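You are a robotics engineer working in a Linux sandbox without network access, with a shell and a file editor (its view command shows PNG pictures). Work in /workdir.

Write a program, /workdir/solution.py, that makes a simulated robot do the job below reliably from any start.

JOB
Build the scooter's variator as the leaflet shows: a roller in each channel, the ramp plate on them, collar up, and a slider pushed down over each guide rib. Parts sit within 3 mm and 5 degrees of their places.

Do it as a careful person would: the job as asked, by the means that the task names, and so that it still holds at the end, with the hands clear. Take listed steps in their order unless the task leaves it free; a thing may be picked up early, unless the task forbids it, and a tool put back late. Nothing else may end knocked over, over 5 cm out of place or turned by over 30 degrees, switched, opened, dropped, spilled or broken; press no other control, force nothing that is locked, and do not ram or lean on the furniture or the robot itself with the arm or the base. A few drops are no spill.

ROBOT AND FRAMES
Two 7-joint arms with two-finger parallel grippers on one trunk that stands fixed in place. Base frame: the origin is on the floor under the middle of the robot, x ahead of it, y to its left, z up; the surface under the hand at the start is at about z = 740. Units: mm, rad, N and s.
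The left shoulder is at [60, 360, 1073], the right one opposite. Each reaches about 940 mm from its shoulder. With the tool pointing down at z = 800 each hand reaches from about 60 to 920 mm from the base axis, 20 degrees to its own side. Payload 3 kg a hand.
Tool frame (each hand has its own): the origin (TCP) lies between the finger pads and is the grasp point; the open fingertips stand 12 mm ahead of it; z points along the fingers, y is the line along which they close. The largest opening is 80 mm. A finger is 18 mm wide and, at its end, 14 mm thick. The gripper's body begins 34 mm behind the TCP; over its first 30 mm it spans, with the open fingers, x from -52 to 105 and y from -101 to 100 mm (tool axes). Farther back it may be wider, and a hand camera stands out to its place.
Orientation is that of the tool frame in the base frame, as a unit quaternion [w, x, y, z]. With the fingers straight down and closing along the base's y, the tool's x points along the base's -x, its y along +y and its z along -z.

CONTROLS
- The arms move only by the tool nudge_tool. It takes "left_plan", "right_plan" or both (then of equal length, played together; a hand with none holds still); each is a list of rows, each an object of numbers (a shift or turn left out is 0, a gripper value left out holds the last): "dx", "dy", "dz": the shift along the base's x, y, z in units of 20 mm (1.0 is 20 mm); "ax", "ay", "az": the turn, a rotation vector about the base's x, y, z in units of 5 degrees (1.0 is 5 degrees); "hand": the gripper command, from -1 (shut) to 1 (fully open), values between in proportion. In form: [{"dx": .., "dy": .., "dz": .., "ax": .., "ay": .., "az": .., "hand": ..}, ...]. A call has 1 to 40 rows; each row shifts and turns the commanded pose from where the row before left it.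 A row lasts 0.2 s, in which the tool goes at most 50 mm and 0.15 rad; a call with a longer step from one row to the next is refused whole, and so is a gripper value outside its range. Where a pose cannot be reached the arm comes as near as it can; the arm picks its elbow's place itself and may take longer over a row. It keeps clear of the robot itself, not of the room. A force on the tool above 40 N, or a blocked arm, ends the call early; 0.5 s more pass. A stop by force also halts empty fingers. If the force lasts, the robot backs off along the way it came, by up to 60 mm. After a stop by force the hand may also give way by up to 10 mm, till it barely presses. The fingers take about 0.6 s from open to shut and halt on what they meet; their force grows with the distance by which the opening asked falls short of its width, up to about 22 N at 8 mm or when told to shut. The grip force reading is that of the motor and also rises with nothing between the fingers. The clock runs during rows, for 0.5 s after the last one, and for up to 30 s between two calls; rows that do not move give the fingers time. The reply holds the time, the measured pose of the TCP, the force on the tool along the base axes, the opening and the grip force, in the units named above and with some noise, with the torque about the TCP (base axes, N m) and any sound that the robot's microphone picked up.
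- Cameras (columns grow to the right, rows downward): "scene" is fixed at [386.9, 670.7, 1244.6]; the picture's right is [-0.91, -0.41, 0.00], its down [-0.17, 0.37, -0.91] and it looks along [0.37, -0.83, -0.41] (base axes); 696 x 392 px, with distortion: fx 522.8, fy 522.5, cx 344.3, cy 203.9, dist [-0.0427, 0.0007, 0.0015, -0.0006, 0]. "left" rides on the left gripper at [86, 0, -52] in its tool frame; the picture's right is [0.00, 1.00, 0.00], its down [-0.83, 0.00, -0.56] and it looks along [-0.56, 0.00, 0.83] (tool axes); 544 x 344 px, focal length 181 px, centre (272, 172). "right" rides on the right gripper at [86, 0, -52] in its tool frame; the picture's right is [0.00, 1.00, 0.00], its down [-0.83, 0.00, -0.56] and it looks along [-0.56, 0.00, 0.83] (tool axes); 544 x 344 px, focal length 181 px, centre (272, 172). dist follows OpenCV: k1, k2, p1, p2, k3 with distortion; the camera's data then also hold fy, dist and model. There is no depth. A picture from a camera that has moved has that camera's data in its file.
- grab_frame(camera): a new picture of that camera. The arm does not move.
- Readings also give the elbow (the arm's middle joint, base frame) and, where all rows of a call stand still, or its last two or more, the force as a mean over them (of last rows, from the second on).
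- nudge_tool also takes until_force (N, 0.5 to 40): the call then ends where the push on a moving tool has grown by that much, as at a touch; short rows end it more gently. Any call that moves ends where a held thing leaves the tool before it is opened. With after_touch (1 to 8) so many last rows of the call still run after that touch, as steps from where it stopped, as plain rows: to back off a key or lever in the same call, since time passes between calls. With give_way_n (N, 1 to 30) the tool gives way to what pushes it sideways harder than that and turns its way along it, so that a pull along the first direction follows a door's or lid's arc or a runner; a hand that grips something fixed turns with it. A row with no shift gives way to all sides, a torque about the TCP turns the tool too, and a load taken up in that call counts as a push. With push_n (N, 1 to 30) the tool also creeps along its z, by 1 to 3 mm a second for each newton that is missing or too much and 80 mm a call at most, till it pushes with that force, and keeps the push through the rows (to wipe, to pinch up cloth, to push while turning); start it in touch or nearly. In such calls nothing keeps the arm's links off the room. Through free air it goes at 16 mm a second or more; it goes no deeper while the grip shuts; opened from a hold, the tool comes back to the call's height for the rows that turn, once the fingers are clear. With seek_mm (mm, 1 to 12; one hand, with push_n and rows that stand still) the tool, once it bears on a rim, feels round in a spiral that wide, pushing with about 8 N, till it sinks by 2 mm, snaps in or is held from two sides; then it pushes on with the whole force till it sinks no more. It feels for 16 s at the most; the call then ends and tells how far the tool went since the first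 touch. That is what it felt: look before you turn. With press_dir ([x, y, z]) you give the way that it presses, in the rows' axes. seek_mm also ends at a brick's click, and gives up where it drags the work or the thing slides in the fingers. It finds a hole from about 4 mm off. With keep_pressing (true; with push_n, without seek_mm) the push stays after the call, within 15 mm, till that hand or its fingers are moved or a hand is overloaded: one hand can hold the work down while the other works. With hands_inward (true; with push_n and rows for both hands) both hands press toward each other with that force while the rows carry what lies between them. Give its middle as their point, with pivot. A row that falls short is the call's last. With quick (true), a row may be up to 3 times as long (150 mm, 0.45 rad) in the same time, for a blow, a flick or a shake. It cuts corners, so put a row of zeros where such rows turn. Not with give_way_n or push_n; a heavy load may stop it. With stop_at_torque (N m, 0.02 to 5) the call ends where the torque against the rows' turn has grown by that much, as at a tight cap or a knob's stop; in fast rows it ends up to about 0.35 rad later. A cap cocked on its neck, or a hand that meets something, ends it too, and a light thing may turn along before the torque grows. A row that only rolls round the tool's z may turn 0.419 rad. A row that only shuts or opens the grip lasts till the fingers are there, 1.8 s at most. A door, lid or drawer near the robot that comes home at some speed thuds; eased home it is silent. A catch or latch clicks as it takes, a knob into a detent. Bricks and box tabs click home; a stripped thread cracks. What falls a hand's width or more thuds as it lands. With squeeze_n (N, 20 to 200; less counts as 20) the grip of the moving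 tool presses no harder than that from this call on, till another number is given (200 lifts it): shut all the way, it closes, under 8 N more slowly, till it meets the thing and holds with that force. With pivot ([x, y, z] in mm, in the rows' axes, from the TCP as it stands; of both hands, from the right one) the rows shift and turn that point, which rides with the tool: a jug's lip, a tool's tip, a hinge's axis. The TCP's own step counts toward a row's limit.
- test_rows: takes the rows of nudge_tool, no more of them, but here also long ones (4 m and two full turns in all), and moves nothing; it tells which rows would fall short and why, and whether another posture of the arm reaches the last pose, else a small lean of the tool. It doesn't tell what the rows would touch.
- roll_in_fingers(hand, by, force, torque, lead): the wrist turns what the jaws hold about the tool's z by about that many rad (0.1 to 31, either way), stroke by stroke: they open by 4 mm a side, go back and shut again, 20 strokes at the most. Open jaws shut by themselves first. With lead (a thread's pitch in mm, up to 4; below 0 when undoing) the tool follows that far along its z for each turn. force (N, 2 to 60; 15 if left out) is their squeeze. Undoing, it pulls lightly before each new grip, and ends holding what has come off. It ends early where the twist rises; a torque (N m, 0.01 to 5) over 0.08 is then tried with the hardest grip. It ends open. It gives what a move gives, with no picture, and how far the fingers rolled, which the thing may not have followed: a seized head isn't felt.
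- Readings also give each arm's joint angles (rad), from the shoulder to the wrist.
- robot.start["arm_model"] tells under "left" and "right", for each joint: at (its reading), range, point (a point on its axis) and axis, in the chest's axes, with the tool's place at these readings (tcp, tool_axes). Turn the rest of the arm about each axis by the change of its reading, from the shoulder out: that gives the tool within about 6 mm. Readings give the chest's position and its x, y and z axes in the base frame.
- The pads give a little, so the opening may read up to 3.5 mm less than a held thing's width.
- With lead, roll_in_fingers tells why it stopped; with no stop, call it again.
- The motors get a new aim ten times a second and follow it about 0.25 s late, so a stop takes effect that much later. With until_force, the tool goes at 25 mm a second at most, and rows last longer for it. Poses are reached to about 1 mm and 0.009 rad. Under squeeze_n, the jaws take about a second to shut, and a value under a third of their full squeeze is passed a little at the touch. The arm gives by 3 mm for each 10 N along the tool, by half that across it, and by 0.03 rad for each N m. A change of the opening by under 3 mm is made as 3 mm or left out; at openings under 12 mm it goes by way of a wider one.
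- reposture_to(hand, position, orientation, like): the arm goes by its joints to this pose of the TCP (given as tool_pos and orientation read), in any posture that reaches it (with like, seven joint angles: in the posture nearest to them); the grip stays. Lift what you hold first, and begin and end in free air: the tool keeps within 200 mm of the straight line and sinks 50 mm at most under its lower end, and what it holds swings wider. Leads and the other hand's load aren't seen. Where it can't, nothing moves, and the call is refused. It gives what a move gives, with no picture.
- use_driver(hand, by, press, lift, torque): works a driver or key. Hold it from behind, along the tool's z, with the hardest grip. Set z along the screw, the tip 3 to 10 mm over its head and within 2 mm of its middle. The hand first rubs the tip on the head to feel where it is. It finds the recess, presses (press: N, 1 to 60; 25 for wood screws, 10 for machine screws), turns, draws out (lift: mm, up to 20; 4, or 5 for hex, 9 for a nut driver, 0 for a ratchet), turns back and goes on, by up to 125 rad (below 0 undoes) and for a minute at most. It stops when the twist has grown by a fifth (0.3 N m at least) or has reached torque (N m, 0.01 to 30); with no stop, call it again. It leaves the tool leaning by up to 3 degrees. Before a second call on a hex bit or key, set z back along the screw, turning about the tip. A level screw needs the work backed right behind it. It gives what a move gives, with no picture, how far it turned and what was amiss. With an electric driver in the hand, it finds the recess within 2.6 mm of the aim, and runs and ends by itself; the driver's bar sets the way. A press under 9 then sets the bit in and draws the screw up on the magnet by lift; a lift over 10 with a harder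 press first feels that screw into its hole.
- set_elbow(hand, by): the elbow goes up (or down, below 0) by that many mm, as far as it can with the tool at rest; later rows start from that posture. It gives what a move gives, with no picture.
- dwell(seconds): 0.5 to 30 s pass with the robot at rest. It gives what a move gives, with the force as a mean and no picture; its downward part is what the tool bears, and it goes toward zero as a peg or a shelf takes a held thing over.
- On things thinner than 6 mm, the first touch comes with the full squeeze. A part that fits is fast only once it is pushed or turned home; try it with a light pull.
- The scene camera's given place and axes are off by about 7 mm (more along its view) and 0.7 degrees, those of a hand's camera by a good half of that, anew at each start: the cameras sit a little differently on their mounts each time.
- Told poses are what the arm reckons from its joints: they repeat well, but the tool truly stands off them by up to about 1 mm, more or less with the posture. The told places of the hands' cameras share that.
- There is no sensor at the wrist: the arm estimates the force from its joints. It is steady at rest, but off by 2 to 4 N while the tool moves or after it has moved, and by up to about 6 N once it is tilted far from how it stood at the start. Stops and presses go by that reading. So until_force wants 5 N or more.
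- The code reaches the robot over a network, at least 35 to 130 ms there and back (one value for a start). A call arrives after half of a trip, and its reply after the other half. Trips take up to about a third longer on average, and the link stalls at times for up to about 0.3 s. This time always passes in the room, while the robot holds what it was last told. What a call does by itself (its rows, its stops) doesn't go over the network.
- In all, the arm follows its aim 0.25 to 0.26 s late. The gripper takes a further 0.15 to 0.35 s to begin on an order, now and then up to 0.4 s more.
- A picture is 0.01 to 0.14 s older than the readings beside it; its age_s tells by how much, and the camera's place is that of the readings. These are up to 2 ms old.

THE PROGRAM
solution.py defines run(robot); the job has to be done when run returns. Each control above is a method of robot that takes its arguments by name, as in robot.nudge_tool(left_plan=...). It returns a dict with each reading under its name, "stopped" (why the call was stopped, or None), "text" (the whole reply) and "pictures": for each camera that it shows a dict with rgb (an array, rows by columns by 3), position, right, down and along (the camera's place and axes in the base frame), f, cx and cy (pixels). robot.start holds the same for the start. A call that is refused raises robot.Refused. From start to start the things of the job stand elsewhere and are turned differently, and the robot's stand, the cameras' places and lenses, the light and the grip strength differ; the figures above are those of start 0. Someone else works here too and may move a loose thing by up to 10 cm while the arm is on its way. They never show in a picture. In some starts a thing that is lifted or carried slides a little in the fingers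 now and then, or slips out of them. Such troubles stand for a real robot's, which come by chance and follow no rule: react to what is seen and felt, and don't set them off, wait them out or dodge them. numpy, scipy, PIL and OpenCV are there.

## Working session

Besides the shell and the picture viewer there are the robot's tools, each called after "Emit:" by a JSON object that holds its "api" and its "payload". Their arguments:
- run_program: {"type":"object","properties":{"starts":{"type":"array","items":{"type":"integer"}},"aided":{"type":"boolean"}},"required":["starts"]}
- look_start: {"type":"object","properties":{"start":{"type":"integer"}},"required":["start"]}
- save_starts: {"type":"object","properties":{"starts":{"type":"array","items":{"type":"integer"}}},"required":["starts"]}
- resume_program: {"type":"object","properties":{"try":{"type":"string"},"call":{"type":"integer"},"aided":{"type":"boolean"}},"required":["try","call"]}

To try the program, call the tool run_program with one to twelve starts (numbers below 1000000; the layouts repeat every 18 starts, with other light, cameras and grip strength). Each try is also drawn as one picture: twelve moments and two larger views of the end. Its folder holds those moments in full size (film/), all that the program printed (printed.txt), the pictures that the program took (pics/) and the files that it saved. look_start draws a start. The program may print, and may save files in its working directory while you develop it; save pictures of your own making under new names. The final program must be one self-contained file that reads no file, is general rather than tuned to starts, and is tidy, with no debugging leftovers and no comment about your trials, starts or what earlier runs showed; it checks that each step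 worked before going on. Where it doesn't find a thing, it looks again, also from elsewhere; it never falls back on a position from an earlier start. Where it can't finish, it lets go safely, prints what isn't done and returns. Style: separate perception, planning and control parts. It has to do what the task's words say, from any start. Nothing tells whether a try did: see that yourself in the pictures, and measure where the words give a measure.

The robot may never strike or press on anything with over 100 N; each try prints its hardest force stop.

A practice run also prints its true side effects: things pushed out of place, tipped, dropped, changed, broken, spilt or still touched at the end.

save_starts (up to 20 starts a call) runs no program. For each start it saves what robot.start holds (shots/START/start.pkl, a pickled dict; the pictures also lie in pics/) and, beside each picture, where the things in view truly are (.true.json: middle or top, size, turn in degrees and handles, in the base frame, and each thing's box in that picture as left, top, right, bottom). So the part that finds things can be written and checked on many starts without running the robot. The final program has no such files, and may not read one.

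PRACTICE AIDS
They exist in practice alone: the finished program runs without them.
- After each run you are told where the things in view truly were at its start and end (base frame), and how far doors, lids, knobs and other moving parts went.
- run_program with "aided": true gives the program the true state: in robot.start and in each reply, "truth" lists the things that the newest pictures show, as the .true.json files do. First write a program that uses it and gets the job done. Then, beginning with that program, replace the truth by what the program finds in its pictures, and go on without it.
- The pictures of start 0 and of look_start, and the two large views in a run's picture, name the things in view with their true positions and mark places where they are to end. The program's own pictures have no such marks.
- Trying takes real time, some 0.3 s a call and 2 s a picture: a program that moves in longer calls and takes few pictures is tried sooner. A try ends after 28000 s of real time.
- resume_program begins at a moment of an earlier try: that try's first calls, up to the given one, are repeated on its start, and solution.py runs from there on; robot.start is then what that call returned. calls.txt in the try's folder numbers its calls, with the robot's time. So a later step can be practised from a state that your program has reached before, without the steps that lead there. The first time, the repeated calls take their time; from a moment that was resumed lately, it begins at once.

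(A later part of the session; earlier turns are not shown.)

```bash
cd /workdir; cat src/20_vision*
```

```text
# --------------------------------------------------------------------------------------
# Perception: cameras and the fitting of shapes to pictures
# --------------------------------------------------------------------------------------

NOMINAL_MOUNT = shift(86.4, 0, -52.4) @ turn("y", -34.27) @ turn("z", 90)
HAND_ROW, GAMMA = 326, 2.2
FIXED = 1e-3


class View:
    """A picture of a hand camera, with the tool's pose and the opening at that moment."""

    def __init__(self, picture, tool, gap, mount, side=None):
        self.side, self.rgb = side, np.asarray(picture["rgb"])
        self.smooth = cv2.GaussianBlur(self.rgb.astype(np.float32), (0, 0), 0.6)
        self.light = cv2.GaussianBlur((self.rgb.astype(np.float32) / 100) ** GAMMA, (0, 0), 0.6)
        self.focal, self.centre = picture["f"], np.array([picture["cx"], picture["cy"]])
        self.tool, self.gap, self.mount = tool, gap, mount
        self.fingers = finger_shape(gap)

    @property
    def camera(self):
        return self.tool @ self.mount

    @property
    def eye(self):
        return self.camera[:3, 3]

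    def project(self, points):
        local = apply(inverse(self.camera), points)
        return self.centre + self.focal * local[..., :2] / np.maximum(local[..., 2:], 1e-3)

    def rays(self, pixels):
        flat = (np.asarray(pixels, float) - self.centre) / self.focal
        return np.concatenate([flat, np.ones_like(flat[..., :1])], -1) @ self.camera[:3, :3].T

    def on_level(self, pixels, z):
        """Where the rays through these pixels meet the height z."""
        rays = self.rays(pixels)
        return self.eye + rays * (z - self.eye[2]) / np.minimum(rays[..., 2:], -1e-6)

    def inside(self, pixels, border=3):
        return ((pixels[..., 0] > border) & (pixels[..., 0] < self.rgb.shape[1] - border)
                & (pixels[..., 1] > border) & (pixels[..., 1] < HAND_ROW))

    def hidden(self, points, blockers):
        """Which points lie outside the picture, or behind the fingers or a (shape, pose) of blockers."""
        out = ~self.inside(self.project(points))
        for shape, pose in [(self.fingers, self.tool), *blockers]:
            back = inverse(pose)
            out |= shape.blocks(apply(back, points), apply(back, self.eye), skin=-0.6)
        return out

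    def cover(self, things, grow=0):
        """The pixels that these (shape, pose) pairs fill."""
        mask = np.zeros(self.rgb.shape[:2], np.uint8)
        for shape, pose in things:
            for corners in shape.corners:
                corners = apply(pose, corners)
                if ((corners - self.eye) @ self.camera[:3, 2]).min() > 5:
                    outline = cv2.convexHull(np.int32((self.project(corners) - 0.5) * 16))
                    cv2.fillConvexPoly(mask, outline, 1, shift=4)
        return cv2.dilate(mask, np.ones((2 * grow + 1,) * 2, np.uint8)) > 0

    def clear(self, things=(), grow=2):
        """The pixels that show neither the hand nor these things."""
        mask = ~self.cover([(self.fingers, self.tool), *things], grow)
        mask[HAND_ROW:] = False
        return mask


def sample(image, pixels, interpolation=cv2.INTER_LINEAR):
    pixels = np.clip(pixels - 0.5, -9999, 9999).astype(np.float32)
    return cv2.remap(image, pixels[..., 0], pixels[..., 1], interpolation)


def seen_edges(view, shape, pose, blockers=()):
    """The shape's visible edge points: places, pixels, normals in the picture, lengths in pixels."""
    eye = apply(inverse(pose), view.eye)
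    points, directions, lengths = shape.edges(eye)
    places = apply(pose, points)
    if blockers is None:
        keep = view.inside(view.project(places))
    else:
        keep = ~shape.blocks(points, eye) & ~view.hidden(places, blockers)
    places, directions = places[keep], directions[keep] @ pose[:3, :3].T
    pixels = view.project(places)
    along = (view.project(places + 0.05 * directions) - pixels) / 0.05
    return places, pixels, unit(along[:, ::-1] * [-1, 1]), lengths[keep] * np.linalg.norm(along, axis=1)


def edge_profiles(view, pixels, normals, span):
    """Along each normal, in quarter pixels: the step in light, which blur does not shift, and its contrast."""
    steps = np.arange(-span - 0.75, span + 0.76, 0.25)
    line = pixels[:, None] + steps[:, None] * normals[:, None]
    across = normals[:, None, ::-1] * [-1, 1]
    light = sum(sample(view.light, line + k * across, cv2.INTER_CUBIC) for k in (-0.8, 0, 0.8)) / 3
    rise = np.linalg.norm(light[:, 4:] - light[:, :-4], axis=2) / np.sqrt(3)
    return steps[2:-2], rise, 100 / GAMMA * rise / (np.abs(light[:, 2:-2]).mean(2) + 0.02) ** 0.7


def nearest_edges(view, pixels, normals, span):
    """How far along each normal the likeliest edge lies, and how much to trust it (0 to 1)."""
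    steps, rise, contrast = edge_profiles(view, pixels, normals, span)
    peaks = (rise[:, 1:-1] >= rise[:, 2:]) & (rise[:, 1:-1] > rise[:, :-2])
    merit = peaks * np.sqrt(contrast[:, 1:-1]) * np.exp(-0.5 * (steps[1:-1] / (0.6 * span)) ** 2)
    best, rows = merit.argmax(1) + 1, np.arange(len(pixels))
    before, peak, after = (rise[rows, best + k] for k in (-1, 0, 1))
    fine = np.clip(0.125 * (before - after) / (before - 2 * peak + after - 1e-9), -0.25, 0.25)
    return steps[best] + fine, (merit.max(1) > 0) * np.clip((contrast[rows, best] - 2.5) / 9.0, 0, 1)


@dataclass
class Fit:
    pose: np.ndarray
    support: float      # the share of the visible edges that the pictures bear out
    length: float       # the length of those edges in pixels

    @property
    def merit(self):
        """Edges that are borne out count for a pose, and missing ones against it."""
        return self.length * (1 - 0.35 / max(self.support, 1e-3))


def fit_shape(shape, guess, views, freedom, spans=(4, 3, 2, 1.5, 1.5), blockers=(), frame=np.eye(4),
              start=None):
    """Moves a shape till its edges lie on those in the pictures.

    freedom tells how far it may well be from the guess: three shifts along, and three turns about,
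    the axes of frame. With blockers None, nothing counts as hidden.
    """
    pose = guess if start is None else start
    axes = frame[:3, :3]
    stiffness = 1 / np.r_[freedom[:3], np.radians(freedom[3:])] ** 2
    support = length = 0.0
    for span in spans:
        slopes, misses, trusts, lengths = [], [], [], []
        for view in views:
            places, pixels, normals, sizes = seen_edges(view, shape, pose, blockers)
            if not len(places):
                continue
            miss, trust = nearest_edges(view, pixels, normals, span)
            camera = view.camera[:3, :3]
            local = np.c_[view.focal * normals, -np.sum(normals * (pixels - view.centre), 1)]
            slope = (local / ((places - view.eye) @ camera[:, 2:])) @ camera.T
            slopes.append(np.c_[slope @ axes, np.cross(places - pose[:3, 3], slope) @ axes])
            misses.append(miss)
            trusts.append(trust)
            lengths.append(sizes)
        if not slopes:
            return Fit(pose, 0.0, 0.0)
        slope, miss, trust, sizes = map(np.concatenate, (slopes, misses, trusts, lengths))
        strayed = np.r_[(pose[:3, 3] - guess[:3, 3]) @ axes, rotation_between(guess, pose) @ axes]
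        step = np.zeros(6)
        for _ in range(6):
            weight = trust * np.minimum(sizes / 3, 1) / 0.5 ** 2
            weight = weight / (1 + ((miss - slope @ step) / (0.25 * span)) ** 2)
            step = np.linalg.solve(slope.T @ (slope * weight[:, None]) + np.diag(stiffness),
                                   slope.T @ (weight * miss) - stiffness * strayed)
        pose = shift(*(axes @ step[:3])) @ twisted(pose, axes @ step[3:])
        length = float(np.sum(sizes * trust * np.exp(-0.5 * ((miss - slope @ step) / 0.6) ** 2)))
        support = length / sizes.sum()
    return Fit(pose, support, length)


def search_shape(shape, guesses, views, reach, freedom, blockers=(), finalists=10):
    """The best fit among many guesses, each of which may be off by the reach across the level."""
    steps = np.linspace(-reach, reach, 2 * int(reach / 0.8) + 1)
    offsets = box_corners(steps, steps, [0])
    scores = np.zeros((len(guesses), len(offsets)))
    for view in views:
        across, down = (cv2.Sobel(view.smooth, -1, *order, scale=1 / 8) for order in ((1, 0), (0, 1)))
        tensor = np.dstack([(a * b).mean(-1) for a, b in ((across, across), (across, down), (down, down))])
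        tensor = cv2.GaussianBlur(tensor, (0, 0), 1.0)
        for score, guess in zip(scores, guesses):
            places, pixels, normals, sizes = seen_edges(view, shape, guess, blockers)
            if len(places):
                slides = view.project(guess[:3, 3] + offsets) - view.project(guess[:3, 3])
                xx, xy, yy = np.moveaxis(sample(tensor, pixels + slides[:, None]), -1, 0)
                (c, s) = normals.T
                lead = (xx - yy) * (c * c - s * s) + 4 * xy * c * s
                score += (np.clip(np.sqrt(np.maximum(lead, 0)) / 6, 0, 1) - 0.35) @ sizes
    fits = [fit_shape(shape, shift(*offsets[scores[i].argmax()]) @ guesses[i], views, freedom, (3, 2, 1.5, 1.5), blockers)
            for i in np.argsort(-scores.max(1))[:finalists]]
    return sorted(fits, key=lambda fit: -fit.merit)


def calibrate_mount(views):
    """The camera's true pose in the tool frame, from how the fingers appear at one opening."""
    picture = dict(rgb=np.mean([v.rgb ** GAMMA for v in views], 0) ** (1 / GAMMA), f=views[0].focal,
                   cx=views[0].centre[0], cy=views[0].centre[1])
    view = View(picture, np.eye(4), np.mean([v.gap for v in views]), NOMINAL_MOUNT)
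    fingers = Shape(2.0)
    fingers.points = apply(inverse(NOMINAL_MOUNT), view.fingers.points)
    fingers.directions = view.fingers.directions @ NOMINAL_MOUNT[:3, :3]
    fingers.lengths = view.fingers.lengths
    fits = [fit_shape(fingers, NOMINAL_MOUNT, [view], (3, 3, 5, 0.5, 0.5, 0.8), (9, 6, 4, 3), None,
                      NOMINAL_MOUNT, NOMINAL_MOUNT @ shift(*offset))
            for offset in itertools.product((-6, -2, 2, 6), (-6, -2, 2, 6), (-10, -5, 0, 5, 10))]
    best = fit_shape(fingers, NOMINAL_MOUNT, [view], (3, 3, 5, 0.5, 0.5, 0.8), (3, 2, 1.5, 1.5), None,
                     NOMINAL_MOUNT, max(fits, key=lambda fit: fit.support).pose)
    return NOMINAL_MOUNT @ inverse(best.pose) @ NOMINAL_MOUNT, best.support
```

```bash
cd /workdir; cat src/30_finding*; 
```

```text
# --------------------------------------------------------------------------------------
# Perception: finding things by colour in several pictures at once
# --------------------------------------------------------------------------------------

BENCH_HEIGHT = 740.0
WOOD_TONE = np.array([0.19, -0.36, 0.0])


def tones(view, board=None):
    """Per pixel the logarithms of red over green, blue over green and brightness, less the board's."""
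    logs = np.log(view.smooth + 4)
    image = np.dstack([logs[..., 0] - logs[..., 1], logs[..., 2] - logs[..., 1], logs.mean(-1)])
    if board is not None:
        grid = box_corners(*(np.linspace(-0.48, 0.48, 25) * size for size in BOARD_SIZE), [0])
        pixels = view.project(apply(board, grid))
        found = image[tuple(pixels[view.inside(pixels)].astype(int).T[::-1])]
        found = found[np.linalg.norm((found - WOOD_TONE)[:, :2], axis=1) < 0.2]
        if len(found) > 10:
            return (image - np.median(found, 0)).astype(np.float32)
    return (image - WOOD_TONE - [0, 0, np.median(image[..., 2])]).astype(np.float32)


def ramp(values, zero, one):
    return np.clip((values - zero) / (one - zero), 0, 1)


def near_tone(image, red, blue, spread):
    return ramp(np.hypot(image[..., 0] - red, image[..., 1] - blue), 1.5 * spread, spread)


def is_wood(image):
    return near_tone(image, 0, 0, 0.12)


def is_bench(image):
    return near_tone(image, -0.36, 0.13, 0.08)


def is_grey(image):
    return near_tone(image, -0.14, 0.29, 0.09)


def is_white(image):
    return is_grey(image) * ramp(image[..., 2], -0.1, 0.1)


def is_slate(image):
    return is_grey(image) * ramp(image[..., 2], -0.1, -0.3)


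def is_gold(image):
    return ramp(image[..., 1], -0.2, -0.35) * ramp(image[..., 0], -0.35, -0.2)


def is_brass(image):
    """From close by, the plate's highlights are white."""
    return np.maximum(is_gold(image), ramp(image[..., 2], 0.15, 0.3))


def is_dark(image):
    return (1 - is_gold(image)) * ramp(image[..., 2], 0.15, -0.05)


def is_green(image):
    return ramp(image[..., 0], -0.48, -0.63) * ramp(image[..., 1], 0.2, 0.1)


def is_green_or_gold(image):
    """A roller is green around a brass core, which is most of what shows when it stands on end."""
    return np.maximum(is_green(image), is_gold(image))


def stands_out(view, shape, pose):
    """Whether the pixels that this thing would fill differ from those around it, as they do even in deep shade."""
    image, inside = tones(view), view.cover([(shape, pose)]) & view.clear()
    around = view.cover([(shape, pose)], 7) & view.clear([(shape, pose)])
    return not (inside.any() and around.any()) or np.linalg.norm(
        np.median(image[inside], 0) - np.median(image[around], 0)) > 0.3


def disc(radius):
    return cv2.getStructuringElement(cv2.MORPH_ELLIPSE, (2 * int(radius) + 1,) * 2)


class Overview:
    """Several views laid over each other on a level grid, where each votes on what is there."""

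    CELL = 1.5

    def __init__(self, views, board, centre, half_size):
        self.views, self.images = views, [tones(view, board) for view in views]
        axes = [np.arange(c - half, c + half, self.CELL) for c, half in zip(centre, half_size)]
        self.places = np.stack(np.meshgrid(*axes, indexing="ij"), -1)

    def vote(self, judge, height, things=()):
        """The mean verdict on the points at this height, of the views that show them past these things."""
        points = np.dstack([self.places, np.full(self.places.shape[:2], height)])
        total, weights = 0.0, 1e-3
        for view, image in zip(self.views, self.images):
            pixels = view.project(points)
            shown = sample(view.clear(things).astype(np.float32), pixels) * view.inside(pixels)
            weight = shown * (200 / np.linalg.norm(points - view.eye, axis=-1)) ** 2
            total, weights = total + weight * judge(sample(image, pixels)), weights + weight
        return (total / weights).astype(np.float32)

    def peaks(self, votes, size, least):
        """The places, best first, where a patch of that size gets at least that mean vote."""
        kernel = disc(size / 2 / self.CELL).astype(np.float32)
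        merit = cv2.filter2D(votes, -1, kernel / kernel.sum())
        merit = cv2.GaussianBlur(merit, (0, 0), size / 8 / self.CELL)
        found = []
        while merit.max() >= least and len(found) < 20:
            best = np.unravel_index(merit.argmax(), merit.shape)
            found.append((self.places[best], float(merit[best])))
            merit[np.linalg.norm(self.places - self.places[best], axis=-1) < size + 4] = 0
        return found

    def patches(self, mask):
        """The places in each connected part of the mask, the largest first."""
        count, labels = cv2.connectedComponents(mask.astype(np.uint8))
        sizes = np.bincount(labels.ravel())
        return [self.places[labels == i] for i in 1 + np.argsort(-sizes[1:])[:40]]
```

```bash
cd /workdir; cat src/40_scene*
```

```text
# --------------------------------------------------------------------------------------
# Perception: the work place and the parts in it
# --------------------------------------------------------------------------------------

SHAPES = {"roller": ROLLER, "plate": PLATE, "slider": SLIDER}
SEATS = {"roller": ROLLER_SEATS, "plate": [shift(z=PLATE_SEAT)], "slider": SLIDER_SEATS}
RESTS = {"roller": ROLLER_RESTS + [shift(z=CRADLE_HEIGHT)], "slider": SLIDER_RESTS}
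YAWS = {"roller": range(0, 180, 15), "plate": range(0, 120, 8), "slider": range(0, 360, 10)}
TUMBLES = {"roller": [turn("x", angle) for angle in (0, 25, 50, 90)], "slider": SLIDER_RESTS}
# How a small part shows from afar: its colour, the height and size of the patch, and the vote that it gets at least.
LOOKS = {"roller": (is_green_or_gold, 12, 12, 0.3), "slider": (is_slate, 9, 14, 0.2)}
# Points on top of a seated roller and plate, and points all over the plate's face.
ROLLER_MARKS, PLATE_MARKS = box_corners((-3, 0, 3), (-4, 0, 4), [8.6]), ring_points(25, PLATE_THICKNESS)
FACE_MARKS = np.vstack([ring_points(radius, PLATE_THICKNESS + 0.7, int(2 * radius), angle + notch, angle + 120 - notch)
                        for radius in np.arange(15.5, 43) for angle in (0, 120, 240)
                        for notch in [np.degrees(np.arcsin(7.5 / radius)) * (radius > 32.7)]])
SEAT_PLAY = {"roller": (0.5, 0.5, 0.3, 2, FIXED, 2), "plate": (1, 1, 2, 3, 3, 3), "slider": (1, 1, 1.5, 3, 3, 3)}
# How far from its seat, in mm and degrees, a seated part may seem to be, and what share of its edges may be missing.
SEAT_LIMITS = {"roller": (2.5, 5, 0.64), "plate": (2.5, 4, 0.48), "slider": (3.2, 7, 0.64)}
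LEAST_SUPPORT, GOOD_SUPPORT, LEAST_PRESENCE = 0.3, 0.55, 0.4
LEAFLET_WIDTH, LEAFLET_DEPTH, LEAFLET_HEIGHT = 420.0, 180.0, 270.0


def block(corners, at=np.eye(4)):
    """A thing of which only the bulk matters."""
    shape = Shape(10.0)
    shape.add_solid(corners)
    return shape, at


def find_board(views):
    """The board's pose; its y points away from the robot."""
    level = BENCH_HEIGHT + BOARD_THICKNESS
    overview = Overview(views, None, (780, 0), (330, 560))
    wood = cv2.morphologyEx(np.uint8(overview.vote(is_wood, level) > 0.5), cv2.MORPH_OPEN, disc(4))
    for patch in overview.patches(wood)[:3]:
        centre, size, angle = cv2.minAreaRect(np.float32(patch))
        if np.abs(np.sort(size) - sorted(BOARD_SIZE)).max() < 40:
            yaw = wrapped(angle + 90 * (size[0] > size[1]), 180) - 90
            fit = fit_shape(BOARD, shift(*centre, level) @ turn("z", yaw), views,
                            (6, 6, 3, FIXED, FIXED, 2), (7, 5, 3, 2, 2))
            if fit.support > LEAST_SUPPORT:
                return fit.pose
    raise Setback("the board is not in sight")


def find_bench(overview, board):
    """The bench, and walls that keep the hand from whatever stands beside it."""
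    top = overview.vote(lambda layer: is_bench(layer) + is_wood(layer), board[2, 3] - BOARD_THICKNESS) > 0.5
    places = overview.patches(cv2.morphologyEx(np.uint8(top), cv2.MORPH_OPEN, disc(8)))[0]
    x, y, _ = apply(inverse(board), np.c_[places, np.zeros(len(places))]).T
    front, left, right = y.min() - 4, x.min() - 4, x.max() + 4
    return [block(box_corners((left, right), (front, 800), (-60, -BOARD_THICKNESS)), board),
            *(block(box_corners(xs, (front + 150, 800), (-60, 300)), board)
              for xs in ((left - 400, left - 100), (right + 100, right + 400)))]


def find_leaflet(overview, board):
    """The leaflet's stand, as a ramp that rises from its lower edge."""
    level = board[2, 3] - BOARD_THICKNESS
    behind = (overview.places - board[:2, 3]) @ board[:2, 1] > BOARD_SIZE[1] / 2
    white = (overview.vote(is_white, level, [(BOARD, board)]) > 0.6) & behind
    patches = [patch for patch in overview.patches(cv2.morphologyEx(np.uint8(white), cv2.MORPH_OPEN, disc(2)))
               if len(patch) > 300]
    if not patches:
        return []
    hull = cv2.approxPolyDP(cv2.convexHull(np.float32(np.vstack(patches))), 3, True)[:, 0]
    start, end = max(zip(hull, np.roll(hull, -1, 0)), key=lambda edge: edge[0][1] - edge[1][1])
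    length = apart(start, end)
    half = max(length, 2 * LEAFLET_WIDTH - length) / 2 + 10
    at = shift(*(start + end) / 2, level) @ turn("z", np.degrees(np.arctan2(*(end - start)[::-1])))
    return [block(np.vstack([box_corners((-half, half), (-4, 300), [0]),
                             box_corners((-half, half), (LEAFLET_DEPTH - 4, 300), [LEAFLET_HEIGHT])]), at)]


def find_pulley(overview, board):
    for place, _ in overview.peaks(overview.vote(is_grey, board[2, 3] + 45), 2 * RIM_OUTSIDE, 0.3):
        if on_board(board, place, 0):
            guesses = [shift(*place, board[2, 3]) @ turn("z", yaw) for yaw in range(0, 120, 8)]
            fit = search_shape(PULLEY, guesses, overview.views, 8, (3, 3, 2, FIXED, FIXED, 5), finalists=5)[0]
            if fit.support > LEAST_SUPPORT:
                return fit.pose
    raise Setback("the pulley is not in sight")


def on_board(board, places, margin):
    """Whether these places lie on the board, widened by the margin."""
    local = (np.asarray(places)[..., :2] - board[:2, 3]) @ board[:2, :2]
    return np.all(np.abs(local) < np.array(BOARD_SIZE) / 2 + margin, -1)


def clearest_views(views, place, things, count=3):
    """The nearest views that show what is at this place past these things."""
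    around = place + ring_points(6, 0, 8)
    return sorted(views, key=lambda view: np.linalg.norm(view.eye - place)
                  + 1000 * view.hidden(around, things).mean())[:count]


def locate(kind, place, views, board, things):
    """The best fit of a part that rests, in any of its ways, on the board or the bench near that place."""
    floors = [board[2, 3]] * bool(on_board(board, place, 8))
    floors += [board[2, 3] - BOARD_THICKNESS] * (not on_board(board, place, -2))
    blockers = [(shape, pose) for shape, pose in things if apart(pose[:3, 3], place) < 150] + [(BOARD, board)]
    guesses = [shift(*place[:2], floor) @ turn("z", yaw) @ rest
               for floor in floors for rest in RESTS[kind] for yaw in YAWS[kind]]
    views = clearest_views(views, np.append(place[:2], floors[0] + 16), blockers)
    return search_shape(SHAPES[kind], guesses, views, 6, (2, 2, 0.5, FIXED, FIXED, 6), blockers,
                        finalists=16 if kind == "slider" else 8)[0]


def golden_disc(place, views, board, things):
    """The pose, near that place, of a disc of the plate's size that is gold inside its rim and not gold outside."""
    verdicts = []
    for view in views:
        image = tones(view, board)
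        doubtful = ~view.clear(things) | (image[..., 2] > 0.25)
        verdicts.append(cv2.GaussianBlur(np.maximum(is_gold(image), np.float32(0.5 * doubtful)), (0, 0), 1.5))
    rims = np.vstack([ring_points(PLATE_RADIUS + margin, PLATE_THICKNESS / 2, 30) for margin in (-3, 3)])
    best = np.array([[*place[:2], board[2, 3] + 30, 0, 0, 0]])
    for spread in np.geomspace(1, 0.02, 12):
        tried = np.random.normal(best[np.random.randint(len(best), size=3000)], spread * np.array([20, 20, 25, 0.5, 0.5, 0]))
        points = rims @ Rotation.from_rotvec(-tried[:, 3:]).as_matrix() + tried[:, None, :3]
        votes = sum(np.where(view.inside(pixels := view.project(points)), sample(verdict, pixels), 0.5)
                    for view, verdict in zip(views, verdicts))
        best = tried[np.argsort(votes @ np.repeat([-1, 1], 30))[:40]]
    return twisted(shift(*best[0, :3]), best[0, 3:])


def locate_plate(place, views, board, things, more_guesses=()):
    """The best fit of the plate, at any height and tilt near that place."""
    rough = golden_disc(place, views, board, things)
    views = clearest_views(views, rough[:3, 3] + 16 * UP, things)
    fit = search_shape(PLATE, [*(rough @ turn("z", yaw) for yaw in YAWS["plate"]), *more_guesses], views, 2.4,
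                       (3, 3, 3, 4, 4, 6), things, finalists=6)[0]
    if angle_between(fit.pose[:3, 2], UP) < 2:
        level = shift(*fit.pose[:3, 3]) @ turn("z", yaw_of(fit.pose))
        return fit_shape(PLATE, level, views, (2, 2, 2, FIXED, FIXED, 3), (3, 2, 1.5, 1.5), things)
    return fit


def locate_fallen(kind, place, views, terrain, things, more_guesses=()):
    """The best fit of a part that has fallen onto other things near that place, and lies there any way up."""
    guesses = np.array([shift(*(place[:2] + offset[:2])) @ turn("z", yaw) @ tumble for tumble in TUMBLES[kind]
                        for yaw in range(0, 360, 15)
                        for offset in box_corners((-3, 0, 3), (-3, 0, 3), [0])])
    guesses[:, 2, 3] -= terrain.room_under(guesses, skin_points(np.vstack(SHAPES[kind].corners), 2), 0)
    blockers = [(shape, pose) for shape, pose in things if apart(pose[:3, 3], place) < 100]
    return search_shape(SHAPES[kind], [*guesses, *more_guesses], views, 1.6, (2, 2, 2, 10, 10, 10), blockers, 24)[0]


@dataclass(eq=False)
class Part:
    kind: str
    pose: np.ndarray
    exact: bool = False     # whether it has been seen from close by where it now lies

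    @property
    def middle(self):
        return apply(self.pose, (0, 0, COLLAR_TOP / 2 if self.kind == "plate" else 0))


class Scene:
    """What is where: the furniture, the pulley with what is seated in it, and the loose parts."""

    def __init__(self, views):
        self.board = find_board(views)
        overview = Overview(views, self.board, self.board[:2, 3], (300, 560))
        self.pulley = find_pulley(overview, self.board)
        self.board[2, 3] = (self.board[2, 3] + self.pulley[2, 3]) / 2
        room = find_bench(overview, self.board) + find_leaflet(overview, self.board)
        heights = Terrain(room).height(overview.places, 8)
        in_reach = np.min([np.linalg.norm(overview.places - at[:2], axis=-1) for at in SHOULDERS.values()], 0) < 930
        self.open_places = in_reach * (heights < self.board[2, 3]) * cv2.erode(np.uint8(heights > 0), disc(16))
        self.ground = Terrain(room + [(BOARD, self.board)])
        self.stands, self.loose, self.seated = [], [], {}

    def free_seats(self, kind):
        return [number for number in range(len(SEATS[kind])) if (kind, number) not in self.seated]

    def parts(self, kind):
        return [part for part in self.loose if part.kind == kind]

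    def in_pulley(self, part):
        return apart(part.middle, self.pulley[:3, 3]) < RIM_OUTSIDE and part.middle[2] > self.pulley[2, 3] + CHANNEL_FLOOR

    def missing(self, kind):
        return max(0, len(self.free_seats(kind)) - len(self.parts(kind)))

    def is_vacant(self, pose, but=None):
        return all(np.linalg.norm((pose - part.pose)[:3, 3]) > 10 for part in self.loose if part is not but)

    def assembly(self):
        return [(PULLEY, self.pulley)] + [(SHAPES[kind], self.pulley @ pose) for (kind, _), pose in self.seated.items()]

    def things(self, without=None):
        return self.assembly() + self.stands + [(SHAPES[part.kind], part.pose)
                                                for part in self.loose if part is not without]

    def terrain(self, without=None):
        return Terrain(self.things(without), self.ground)

    def free_cradles(self):
        return [pose for shape, pose in self.stands if shape is CRADLE
                and all(apart(pose[:3, 3], part.pose[:3, 3]) > 20 for part in self.loose)]

    def note_stand(self, part):
        """A roller or the plate that lies above the board shows where its stand is."""
        place, height = part.pose[:3, 3], part.pose[2, 3] - self.board[2, 3]
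        if part.kind == "roller" and abs(height - CRADLE_HEIGHT) < 2:
            stand = CRADLE, part.pose
        elif part.kind == "plate" and abs(height - PLATE_STAND_HEIGHT) < 3 and angle_between(part.pose[:3, 2], UP) < 2:
            stand = block(np.vstack([ring_points(26, 0), ring_points(26, -PLATE_STAND_HEIGHT)]), part.pose)
        else:
            return
        self.stands = [other for other in self.stands if apart(other[1][:3, 3], place) > 15] + [stand]

    def find_loose(self, views):
        """Finds anew the parts on the board and the bench; a known one that does not show wants a closer look."""
        overview = Overview(views, self.board, self.board[:2, 3], (300, 560))
        level, known, self.loose = self.board[2, 3], [part for part in self.loose if not self.in_pulley(part)], []
        if self.missing("plate"):
            votes = np.maximum(*(overview.vote(is_gold, level + height) for height in (13, RIM_TOP)))
            fits = [locate_plate(place, views, self.board, self.assembly())
                    for place, _ in overview.peaks(votes * self.open_places, 80, 0.25)[:3]]
            self.adopt("plate", [(fit.support, fit.pose) for fit in fits if fit.support > LEAST_SUPPORT], known)
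        beside = self.open_places * (np.linalg.norm(overview.places - self.pulley[:2, 3], axis=-1) > PEDESTAL_RADIUS + 3)
        for kind, (judge, height, size, least) in LOOKS.items():
            if not self.missing(kind):
                continue
            screens = self.assembly() + [(SHAPES[part.kind], part.pose) for part in self.loose]
            votes = np.maximum(overview.vote(judge, level + height, screens) * on_board(self.board, overview.places, 6),
                               overview.vote(judge, level + height - BOARD_THICKNESS, screens + [(BOARD, self.board)]))
            fits = [(vote, locate(kind, place, views, self.board, screens))
                    for place, vote in overview.peaks(votes * beside, size, least)[:self.missing(kind) + 3]]
            self.adopt(kind, [(vote * fit.support, fit.pose) for vote, fit in fits], known)
        self.loose += [Part(part.kind, part.pose) for part in known
                       if self.is_vacant(part.pose) and (part.kind != "plate" or self.missing("plate"))]

    def adopt(self, kind, sightings, known):
        """Takes the likeliest of these (likelihood, pose) pairs for the parts that are missing."""
        for likelihood, pose in sorted(sightings, key=lambda sighting: -sighting[0]):
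            if self.missing(kind) and self.is_vacant(pose):
                same = [part for part in known if part.kind == kind and apart(part.pose[:3, 3], pose[:3, 3]) < 4]
                self.loose.append(same[0] if same else Part(kind, pose))
                if likelihood > LEAST_SUPPORT:
                    self.note_stand(self.loose[-1])

    def find_fallen(self, kind, views):
        """Finds parts that lie in the pulley but not in a seat: rollers before the plate is in, sliders after."""
        if (kind == "slider") != (("plate", 0) in self.seated):
            return
        judge, size = is_green_or_gold if kind == "roller" else is_dark, LOOKS[kind][2]
        overview = Overview(views, self.board, self.pulley[:2, 3], (50 + size,) * 2)
        votes = overview.vote(judge, self.pulley[2, 3] + SEATS[kind][0][2, 3] + 8,
                              [thing for thing in self.assembly() if thing[0] is SHAPES[kind]])
        votes *= np.linalg.norm(overview.places - self.pulley[:2, 3], axis=-1) < RIM_INSIDE - 2
        fits = []
        for place, _ in overview.peaks(votes, size, 0.55)[:self.missing(kind) + 3]:
            unseated = [shift(z=z) @ self.pulley @ SEATS[kind][number] for number in self.free_seats(kind)
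                        for z in range(3, 16, 2) if apart((self.pulley @ SEATS[kind][number])[:3, 3], place) < 12]
            fits.append(locate_fallen(kind, place, views, self.terrain(), self.things(), unseated))
        for fit in sorted(fits, key=lambda fit: -fit.merit):
            borne_out = (fit.support > 1.4 * LEAST_SUPPORT if kind == "roller" else
                         fit.support > LEAST_SUPPORT and self.presence(kind, fit.pose, views, self.things()) > LEAST_PRESENCE)
            if borne_out and self.missing(kind) and all(
                    np.linalg.norm((fit.pose - pose)[:3, 3]) > 10 for _, pose in self.things()):
                self.loose.append(Part(kind, fit.pose, exact=True))

    def shown_closely(self, part, views):
        around = part.middle + ring_points(10, 0, 8)
        return all(np.linalg.norm(view.eye - part.pose[:3, 3]) < 135 and not view.hidden(around, self.things(part)).any()
                   for view in views)

    def refine(self, part, views):
        """Fits a part anew in close views, and tells whether it is still there."""
        kind, others = part.kind, self.things(part)
        if kind == "plate":
            fit = locate_plate(part.pose[:3, 3], views, self.board, others, [part.pose])
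        else:
            fit = locate(kind, part.pose[:3, 3], views, self.board, others)
            if fit.support < GOOD_SUPPORT:
                tilted = locate_fallen(kind, fit.pose[:3, 3], views, self.terrain(part), others)
                fit = tilted if tilted.support > fit.support + 0.12 else fit
        there = self.is_vacant(fit.pose, part) and self.bears_out(kind, fit, views)
        if there:
            part.pose, part.exact = fit.pose, True
            self.note_stand(part)
        return there

    def bears_out(self, kind, fit, views):
        """Whether close views show a part where this fit puts it, by its edges or else by its colour."""
        if kind == "roller":
            marks = fit.pose[:3, 3] + box_corners(*[(-5, -2.5, 0, 2.5, 5)] * 3)
            return fit.support > GOOD_SUPPORT or self.colour_share(is_green, marks, views, []) > 0.15
        return fit.support > LEAST_SUPPORT or all(stands_out(view, SHAPES[kind], fit.pose) for view in views)

    def confirm(self, part, view):
        """Fits a part anew in a last view before it is taken, and tells whether it can still be there."""
        shape, others = SHAPES[part.kind], self.things(part)
        if seen_edges(view, shape, part.pose, others)[3].sum() < 0.6 * seen_edges(view, shape, part.pose)[3].sum() + 1:
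            return True
        fit = fit_shape(shape, part.pose, [view], (3, 3, 0.3, FIXED, FIXED, 4), (5, 4, 3, 2, 1.5, 1.5), others)
        if fit.support > LEAST_SUPPORT:
            part.pose = fit.pose
        return fit.support > LEAST_SUPPORT or stands_out(view, shape, part.pose)

    def refit_pulley(self, views, load=()):
        """Fits the pulley anew, since it can turn on its post, and tells whether that worked."""
        def fit_turned(angle):
            return fit_shape(PULLEY, self.pulley @ turn("z", angle), views, (2, 2, 1.5, FIXED, FIXED, 3),
                             (5, 4, 3, 2, 1.5, 1.5), self.things()[1:] + list(load))

        fit = fit_turned(0)
        if fit.support < GOOD_SUPPORT:
            turned = max(map(fit_turned, range(-56, 61, 8)), key=lambda other: other.support)
            fit = turned if turned.support > fit.support + 0.05 else fit
        if fit.support > LEAST_SUPPORT:
            self.pulley = fit.pose
        return fit.support > LEAST_SUPPORT

    def colour_share(self, judge, marks, views, blockers):
        """How much of a colour the views show at these points."""
        votes = [judge(sample(tones(view, self.board), view.project(marks)[None]))[0, ~view.hidden(marks, blockers)]
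                 for view in views]
        return np.concatenate(votes).sum() / max(sum(map(len, votes)), len(marks) / 2)

    def presence(self, kind, pose, views, others):
        """How well the colours bear out a part at this pose in the pulley, from 0 to 1.

        An empty notch is as dark as a slider, so a slider is told by the plate that it hides.
        """
        if kind != "slider":
            judge, marks = (is_green, ROLLER_MARKS) if kind == "roller" else (is_brass, PLATE_MARKS)
            return self.colour_share(judge, apply(pose, marks), views, others)
        face, back = apply(self.pulley @ SEATS["plate"][0], FACE_MARKS), inverse(pose)
        hidden = [face[SLIDER.blocks(apply(back, face), apply(back, view.eye), skin=1.0)] for view in views]
        return max((self.colour_share(is_dark, marks, [view], others)
                    for marks, view in zip(hidden, views) if len(marks) > 6), default=0.0)

    def fit_in_seat(self, kind, number, views):
        """The fit of a part in this seat, and its presence there."""
        seat = self.pulley @ SEATS[kind][number]
        others = [(PULLEY, self.pulley)] + [(SHAPES[key[0]], self.pulley @ pose) for key, pose in self.seated.items()
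                                            if key != (kind, number)]
        return (fit_shape(SHAPES[kind], seat, views, SEAT_PLAY[kind], blockers=others, frame=seat),
                self.presence(kind, seat, views, others))

    def check_seat(self, kind, number, views):
        """Notes and tells whether a part sits well in this seat."""
        fit, presence = self.fit_in_seat(kind, number, views)
        seat = self.pulley @ SEATS[kind][number]
        flaws = (np.linalg.norm((fit.pose - seat)[:3, 3]), np.degrees(np.linalg.norm(rotation_between(seat, fit.pose))),
                 1 - fit.support)
        if presence > LEAST_PRESENCE and np.less(flaws, SEAT_LIMITS[kind]).all():
            self.seated[kind, number] = SEATS[kind][number]
        else:
            self.seated.pop((kind, number), None)
        return (kind, number) in self.seated

    def check_seats(self, views):
        """Checks the seats that can be seen: the plate hides the rollers under it, even where it lies askew."""
        lid = self.pulley @ SEATS["plate"][0]
        covered = self.presence("plate", lid, views, [(PULLEY, self.pulley)]) > LEAST_PRESENCE
        self.refit_pulley(views, [(PLATE, lid)] if covered else [])
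        if self.check_seat("plate", 0, views):
            for number in range(len(SLIDER_SEATS)):
                self.check_seat("slider", number, views)
            return
        for number, seat in enumerate(ROLLER_SEATS):
            if self.colour_share(is_brass, apply(self.pulley @ seat, ROLLER_MARKS), views, [(PULLEY, self.pulley)]) < 0.2:
                self.check_seat("roller", number, views)
```

```bash
cd /workdir; cat src/50_planning*
```

```text
# --------------------------------------------------------------------------------------
# Planning: reach and clearance
# --------------------------------------------------------------------------------------

SHOULDERS = {"left": np.array([60.0, 360, 1073]), "right": np.array([60.0, -360, 1073])}
TWIST_MIDDLE, TWIST_RANGE = {"left": -45.0, "right": 45.0}, 152.0
FLANGE_BACK, WRIST_OFFSET, WRIST_REACH, REACH_MARGIN = 207.0, 88.0, 719.4, 8.0
FINGERTIP, FINGER_PLAY, WIDEST = 12.0, 6.0, 80


def tool_pose(position, roll, lean=0.0):
    """Roll is the heading that the camera looks toward; a lean above 0 lowers the camera's side."""
    return shift(*position) @ turn("z", roll) @ turn("y", -lean) @ np.diag([-1.0, 1, -1, 1])


def lean_of(tools):
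    return np.degrees(np.arctan2(-tools[..., 2, 0], -tools[..., 2, 2]))


def flange_of(tools):
    return tools[..., :3, 3] - FLANGE_BACK * tools[..., :3, 2]


def heading_to(side, points):
    ahead = points - SHOULDERS[side]
    return np.degrees(np.arctan2(ahead[..., 1], ahead[..., 0]))


def twist_of(side, tools):
    """How far the last joint is from the middle of its range."""
    roll = np.degrees(np.arctan2(-tools[..., 0, 1], tools[..., 1, 1]))
    return wrapped(roll - heading_to(side, flange_of(tools)) - TWIST_MIDDLE[side])


def spare_reach(side, tools):
    ahead = flange_of(tools) - SHOULDERS[side]
    depth = np.sum(ahead * tools[..., :3, 2], -1)
    across = np.linalg.norm(ahead - depth[..., None] * tools[..., :3, 2], axis=-1)
    return WRIST_REACH - np.hypot(depth, across - WRIST_OFFSET)


def posture_cost(side, tools):
    """How awkward these tool poses are for an arm; infinite where it cannot take them."""
    spare, twist = spare_reach(side, tools), np.abs(twist_of(side, tools))
    cost = np.maximum(0, 30 - spare) / 30 + np.maximum(0, twist - 120) / 30
    return np.where((spare > REACH_MARGIN) & (twist < TWIST_RANGE), cost, np.inf)


def skin_points(corners, spacing):
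    """Points spread over the hull of these corners."""
    points = []
    for a, b, c in corners[ConvexHull(corners).simplices]:
        count = int(2 * np.linalg.norm([b - a, c - a, c - b], axis=1).max() / spacing) + 1
        u, v = np.nonzero(np.add.outer(np.arange(count + 1), np.arange(count + 1)) <= count)
        points.append(a + np.outer(u / count, b - a) + np.outer(v / count, c - a))
    points = np.vstack([corners, *points])
    return points[np.unique(np.round(points / spacing), axis=0, return_index=True)[1]]


def hand_body_points():
    """The palm with its cable box, the camera with its bracket, and the wrist, in the tool frame."""
    solids = ([box_corners((-17, 17), (-93, 93), [-34]), box_corners((-20, 20), (-102, 102), (-44, -100)),
               ring_points(33, -80)],
              [box_corners((-52, -20), (-16, 16), (-45, -80))],
              [box_corners((77, 90), (-16, 16), [-47]), box_corners((60, 105), (-16, 16), (-61, -80))],
              [box_corners([20], (-8, 8), (-82, -96)), box_corners([64], (-8, 8), (-65, -79))],
              [ring_points(50, -100), ring_points(62, -150), ring_points(62, -200)])
    return np.vstack([skin_points(np.vstack(solid), spacing) for solid, spacing in zip(solids, (7, 6, 7, 7, 30))])


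@functools.lru_cache(None)
def finger_points(narrowest, widest):
    """What the fingers sweep between two openings: their tips, and the rest of them."""
    inner, outer = narrowest / 2, widest / 2
    tip = skin_points(np.vstack([box_corners((-8.8, 8.8), (inner, outer + 14.6), (-6, 9.5)),
                                 box_corners((-6, 6), (inner, outer + 14.6), [FINGERTIP])]), 2.0)
    rest = skin_points(np.vstack([box_corners((-9, 9), (inner + 8, outer + 15.5), [-6]),
                                  box_corners((-10.5, 10.5), (inner + 11, outer + 25.5), (-23, -34))]), 5.0)
    return tuple(np.vstack([points, points * [1, -1, 1]]) for points in (tip, rest))


HAND_BODY = hand_body_points()


class Terrain:
    """The height of everything that stands about, on a grid of 1 mm."""

    CORNER, CELLS = np.array([250.0, -800.0]), (1000, 1600)

    def __init__(self, things, beneath=None):
        self.heights = np.zeros(self.CELLS, np.float32) if beneath is None else beneath.heights.copy()
        self.widened = {}
        for shape, pose in things:
            for corners, planes in zip(shape.corners, shape.planes):
                self._stamp(apply(pose, corners), planes @ inverse(pose))

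    def _stamp(self, corners, planes):
        low = np.clip(np.floor(corners[:, :2].min(0) - self.CORNER), 0, self.CELLS).astype(int)
        high = np.clip(np.ceil(corners[:, :2].max(0) - self.CORNER) + 1, 0, self.CELLS).astype(int)
        x, y = np.ix_(*(np.arange(a, b) + c for a, b, c in zip(low, high, self.CORNER)))
        top = np.full((x.size, y.size), corners[:, 2].max())
        bottom = np.full(top.shape, corners[:, 2].min())
        for a, b, c, d in planes:
            level = (0.3 * np.hypot(a, b) - d - a * x - b * y) / (c if abs(c) > 1e-6 else 1e-6)
            if c > -1e-6:
                top = np.minimum(top, level)
            else:
                bottom = np.maximum(bottom, level)
        patch = self.heights[low[0]:high[0], low[1]:high[1]]
        np.maximum(patch, np.where(top >= bottom, top, 0), out=patch)

    def height(self, points, radius=0):
        """The greatest height within that radius of each point."""
        if radius not in self.widened:
            disc = cv2.getStructuringElement(cv2.MORPH_ELLIPSE, (2 * radius + 1,) * 2)
            self.widened[radius] = cv2.dilate(self.heights, disc)
        i, j = (np.clip(np.rint(points[..., k] - self.CORNER[k]), 0, self.CELLS[k] - 1).astype(int)
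                for k in (0, 1))
        return self.widened[radius][i, j]

    def room_under(self, poses, points, radius):
        """How far these points, placed at each of the poses, are above the terrain."""
        rooms = [np.zeros(0)]
        for first in range(0, len(poses), 200):
            some = poses[first:first + 200]
            places = points @ np.swapaxes(some[:, :3, :3], 1, 2) + some[:, None, :3, 3]
            rooms.append((places[..., 2] - self.height(places, radius)).min(1))
        return np.concatenate(rooms)

    def room_for_hand(self, tools, narrowest, widest, radius=1, least=0.0):
        """How far the hand could go down from each pose, with that much room beside the fingertips.

        Answers below the least are only rough.
        """
        tips, fingers = finger_points(round(narrowest), round(widest))
        room = self.room_under(tools, HAND_BODY, radius + 5) - 3
        for points, more in ((fingers, 2), (tips, 0)):
            open_ones = room > least
            room[open_ones] = np.minimum(room[open_ones], self.room_under(tools[open_ones], points, radius + more))
        return room


class HollowTerrain(Terrain):
    """The terrain as it is for what comes in from the side, and so may pass under the pulley's eaves."""

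    def __init__(self, things, beneath, pulley):
        super().__init__(things, beneath)
        self.foot = pulley[:3, 3]
        self.floor = Terrain([(PEDESTAL, pulley)] + [(shape, pose) for shape, pose in things
                                                     if pose[2, 3] < self.foot[2] + EAVES_HEIGHT and shape is not PULLEY],
                             beneath)

    def height(self, points, radius=0):
        x, y, z = np.moveaxis(points - self.foot, -1, 0)
        under = z + radius + 1 < EAVES_HEIGHT - EAVES_SLOPE * np.maximum(PULLEY_RADIUS - np.hypot(x, y), 0)
        return np.where(under, self.floor.height(points, radius), super().height(points, radius))


def crossing(side, start, end):
    """Tool poses from start to end that keep the wrist in reach and its last joint in range."""
    ends = np.array([start, end])
    flanges, twists, leans = flange_of(ends), twist_of(side, ends), lean_of(ends)
    count = int(max(np.linalg.norm(flanges[1] - flanges[0]) / 30, apart(start[:3, 3], end[:3, 3]) / 30,
                    abs(twists[1] - twists[0]) / 7, abs(leans[1] - leans[0]) / 7)) + 1
    poses = []
    for share in np.linspace(0, 1, count + 1)[1:-1]:
        mix = np.array([1 - share, share])
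        flange = mix @ flanges
        pose = tool_pose(flange, heading_to(side, flange) + TWIST_MIDDLE[side] + mix @ twists, mix @ leans)
        pose = pose @ shift(z=FLANGE_BACK)
        pose[2, 3] = mix @ ends[:, 2, 3]
        poses.append(pose)
    return np.array([start, *poses, end])


def plan_path(side, start, end, terrain, gaps, load=None, margin=10.0):
    """The poses from start to end, in one arch that is no higher than the hand and the points of its load need."""
    poses = crossing(side, start, end)
    if load is not None:
        poses[1:-1, 2, 3] = min(start[2, 3], end[2, 3])
    dense = np.array([[moved_to(near, (a + share * (b - a))[:3, 3])
                       for share, near in ((0, a), (0.33, a), (0.67, b), (1, b))] for a, b in zip(poses, poses[1:])])
    dense = dense.reshape(-1, 4, 4)
    room = terrain.room_for_hand(dense, min(gaps), max(gaps), radius=8, least=-np.inf)
    if load is not None:
        room = np.minimum(room, terrain.room_under(dense, load, 8))
    needs = np.where(room < margin, dense[:, 2, 3] + margin - room, 0).reshape(-1, 4).max(1)
    needs = np.maximum(np.r_[needs, 0], np.r_[0, needs])
    arch = np.minimum(np.maximum.accumulate(needs), np.maximum.accumulate(needs[::-1])[::-1])
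    poses[:, 2, 3] = np.maximum(poses[:, 2, 3], arch)
    return poses


def load_points(kind, held):
    """Points on a held part, in the tool frame."""
    return apply(held, skin_points(np.vstack(SHAPES[kind].corners), 8))


def camera_pose(eye, roll, lean):
    """The tool's pose that puts the camera there."""
    return tool_pose(eye, roll, lean) @ shift(*-NOMINAL_MOUNT[:3, 3])


def plan_looks(target, terrain, things, starts, gap, baseline=70.0):
    """An arm and two tool poses, side by side, from which its camera sees the target closely.

    starts holds the pose of each arm. Where no look is possible, there are no poses.
    """
    tools, costs = [], []
    for roll, lean, slant, distance in itertools.product(range(0, 360, 20), (24, 12, 0, -15, -30), (-10, 5, 22, 40, 58),
                                                         (85, 105, 135, 175)):
        if 2 <= slant - lean <= 48:
            eye = apply(shift(*target) @ turn("z", roll) @ turn("y", -slant), distance * UP)
            tools.append([camera_pose(eye, roll, lean) @ shift(y=s * baseline / 2) for s in (-1, 1)])
            costs.append(distance / 30 + abs(lean) / 40 + abs(slant - 28) / 40)
    tools = np.array(tools)
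    room = terrain.room_for_hand(tools.reshape(-1, 4, 4), gap, gap, radius=6).reshape(-1, 2).min(1)
    options = []
    for side, start in starts.items():
        detour = (np.abs(twist_of(side, tools[:, 0]) - twist_of(side, start)) / 200
                  + np.linalg.norm(tools[:, 0, :3, 3] - start[:3, 3], axis=1) / 400)
        totals = np.where(room > 8, costs, np.inf) + posture_cost(side, tools).sum(1) + detour
        options += [(total, side, pair) for total, pair in zip(totals, tools) if np.isfinite(total)]
    around, best = target + ring_points(9, -3, 6), (np.inf, None, [])
    screens = [(shape, inverse(pose)) for shape, pose in things if apart(pose[:3, 3], target) < 150]
    for total, side, pair in sorted(options, key=lambda option: option[0]):
        if total >= best[0]:
            break
        for eye in (pair @ NOMINAL_MOUNT)[:, :3, 3]:
            total += 4 * np.any([shape.blocks(apply(back, around), apply(back, eye)) for shape, back in screens], 0).mean()
        if total < best[0]:
            best = total, side, sorted(pair, key=lambda tool: apart(tool[:3, 3], starts[side][:3, 3]))
    return best[1:]


def plan_top_view(side, start, eye, terrain, gap):
    """The pose nearest to the start that holds the camera at the eye, looking down."""
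    tools = np.array([camera_pose(eye, roll, lean) for roll in range(0, 360, 15) for lean in (-15, -25, -35)])
    costs = (posture_cost(side, tools) + np.abs(twist_of(side, tools) - twist_of(side, start)) / 100
             + np.maximum(0, lean_of(tools) + 25) / 10)
    costs[terrain.room_for_hand(tools, gap, gap, radius=6) < 8] = np.inf
    if not np.isfinite(costs.min()):
        raise Setback("there is no place to look from")
    return tools[costs.argmin()]
```

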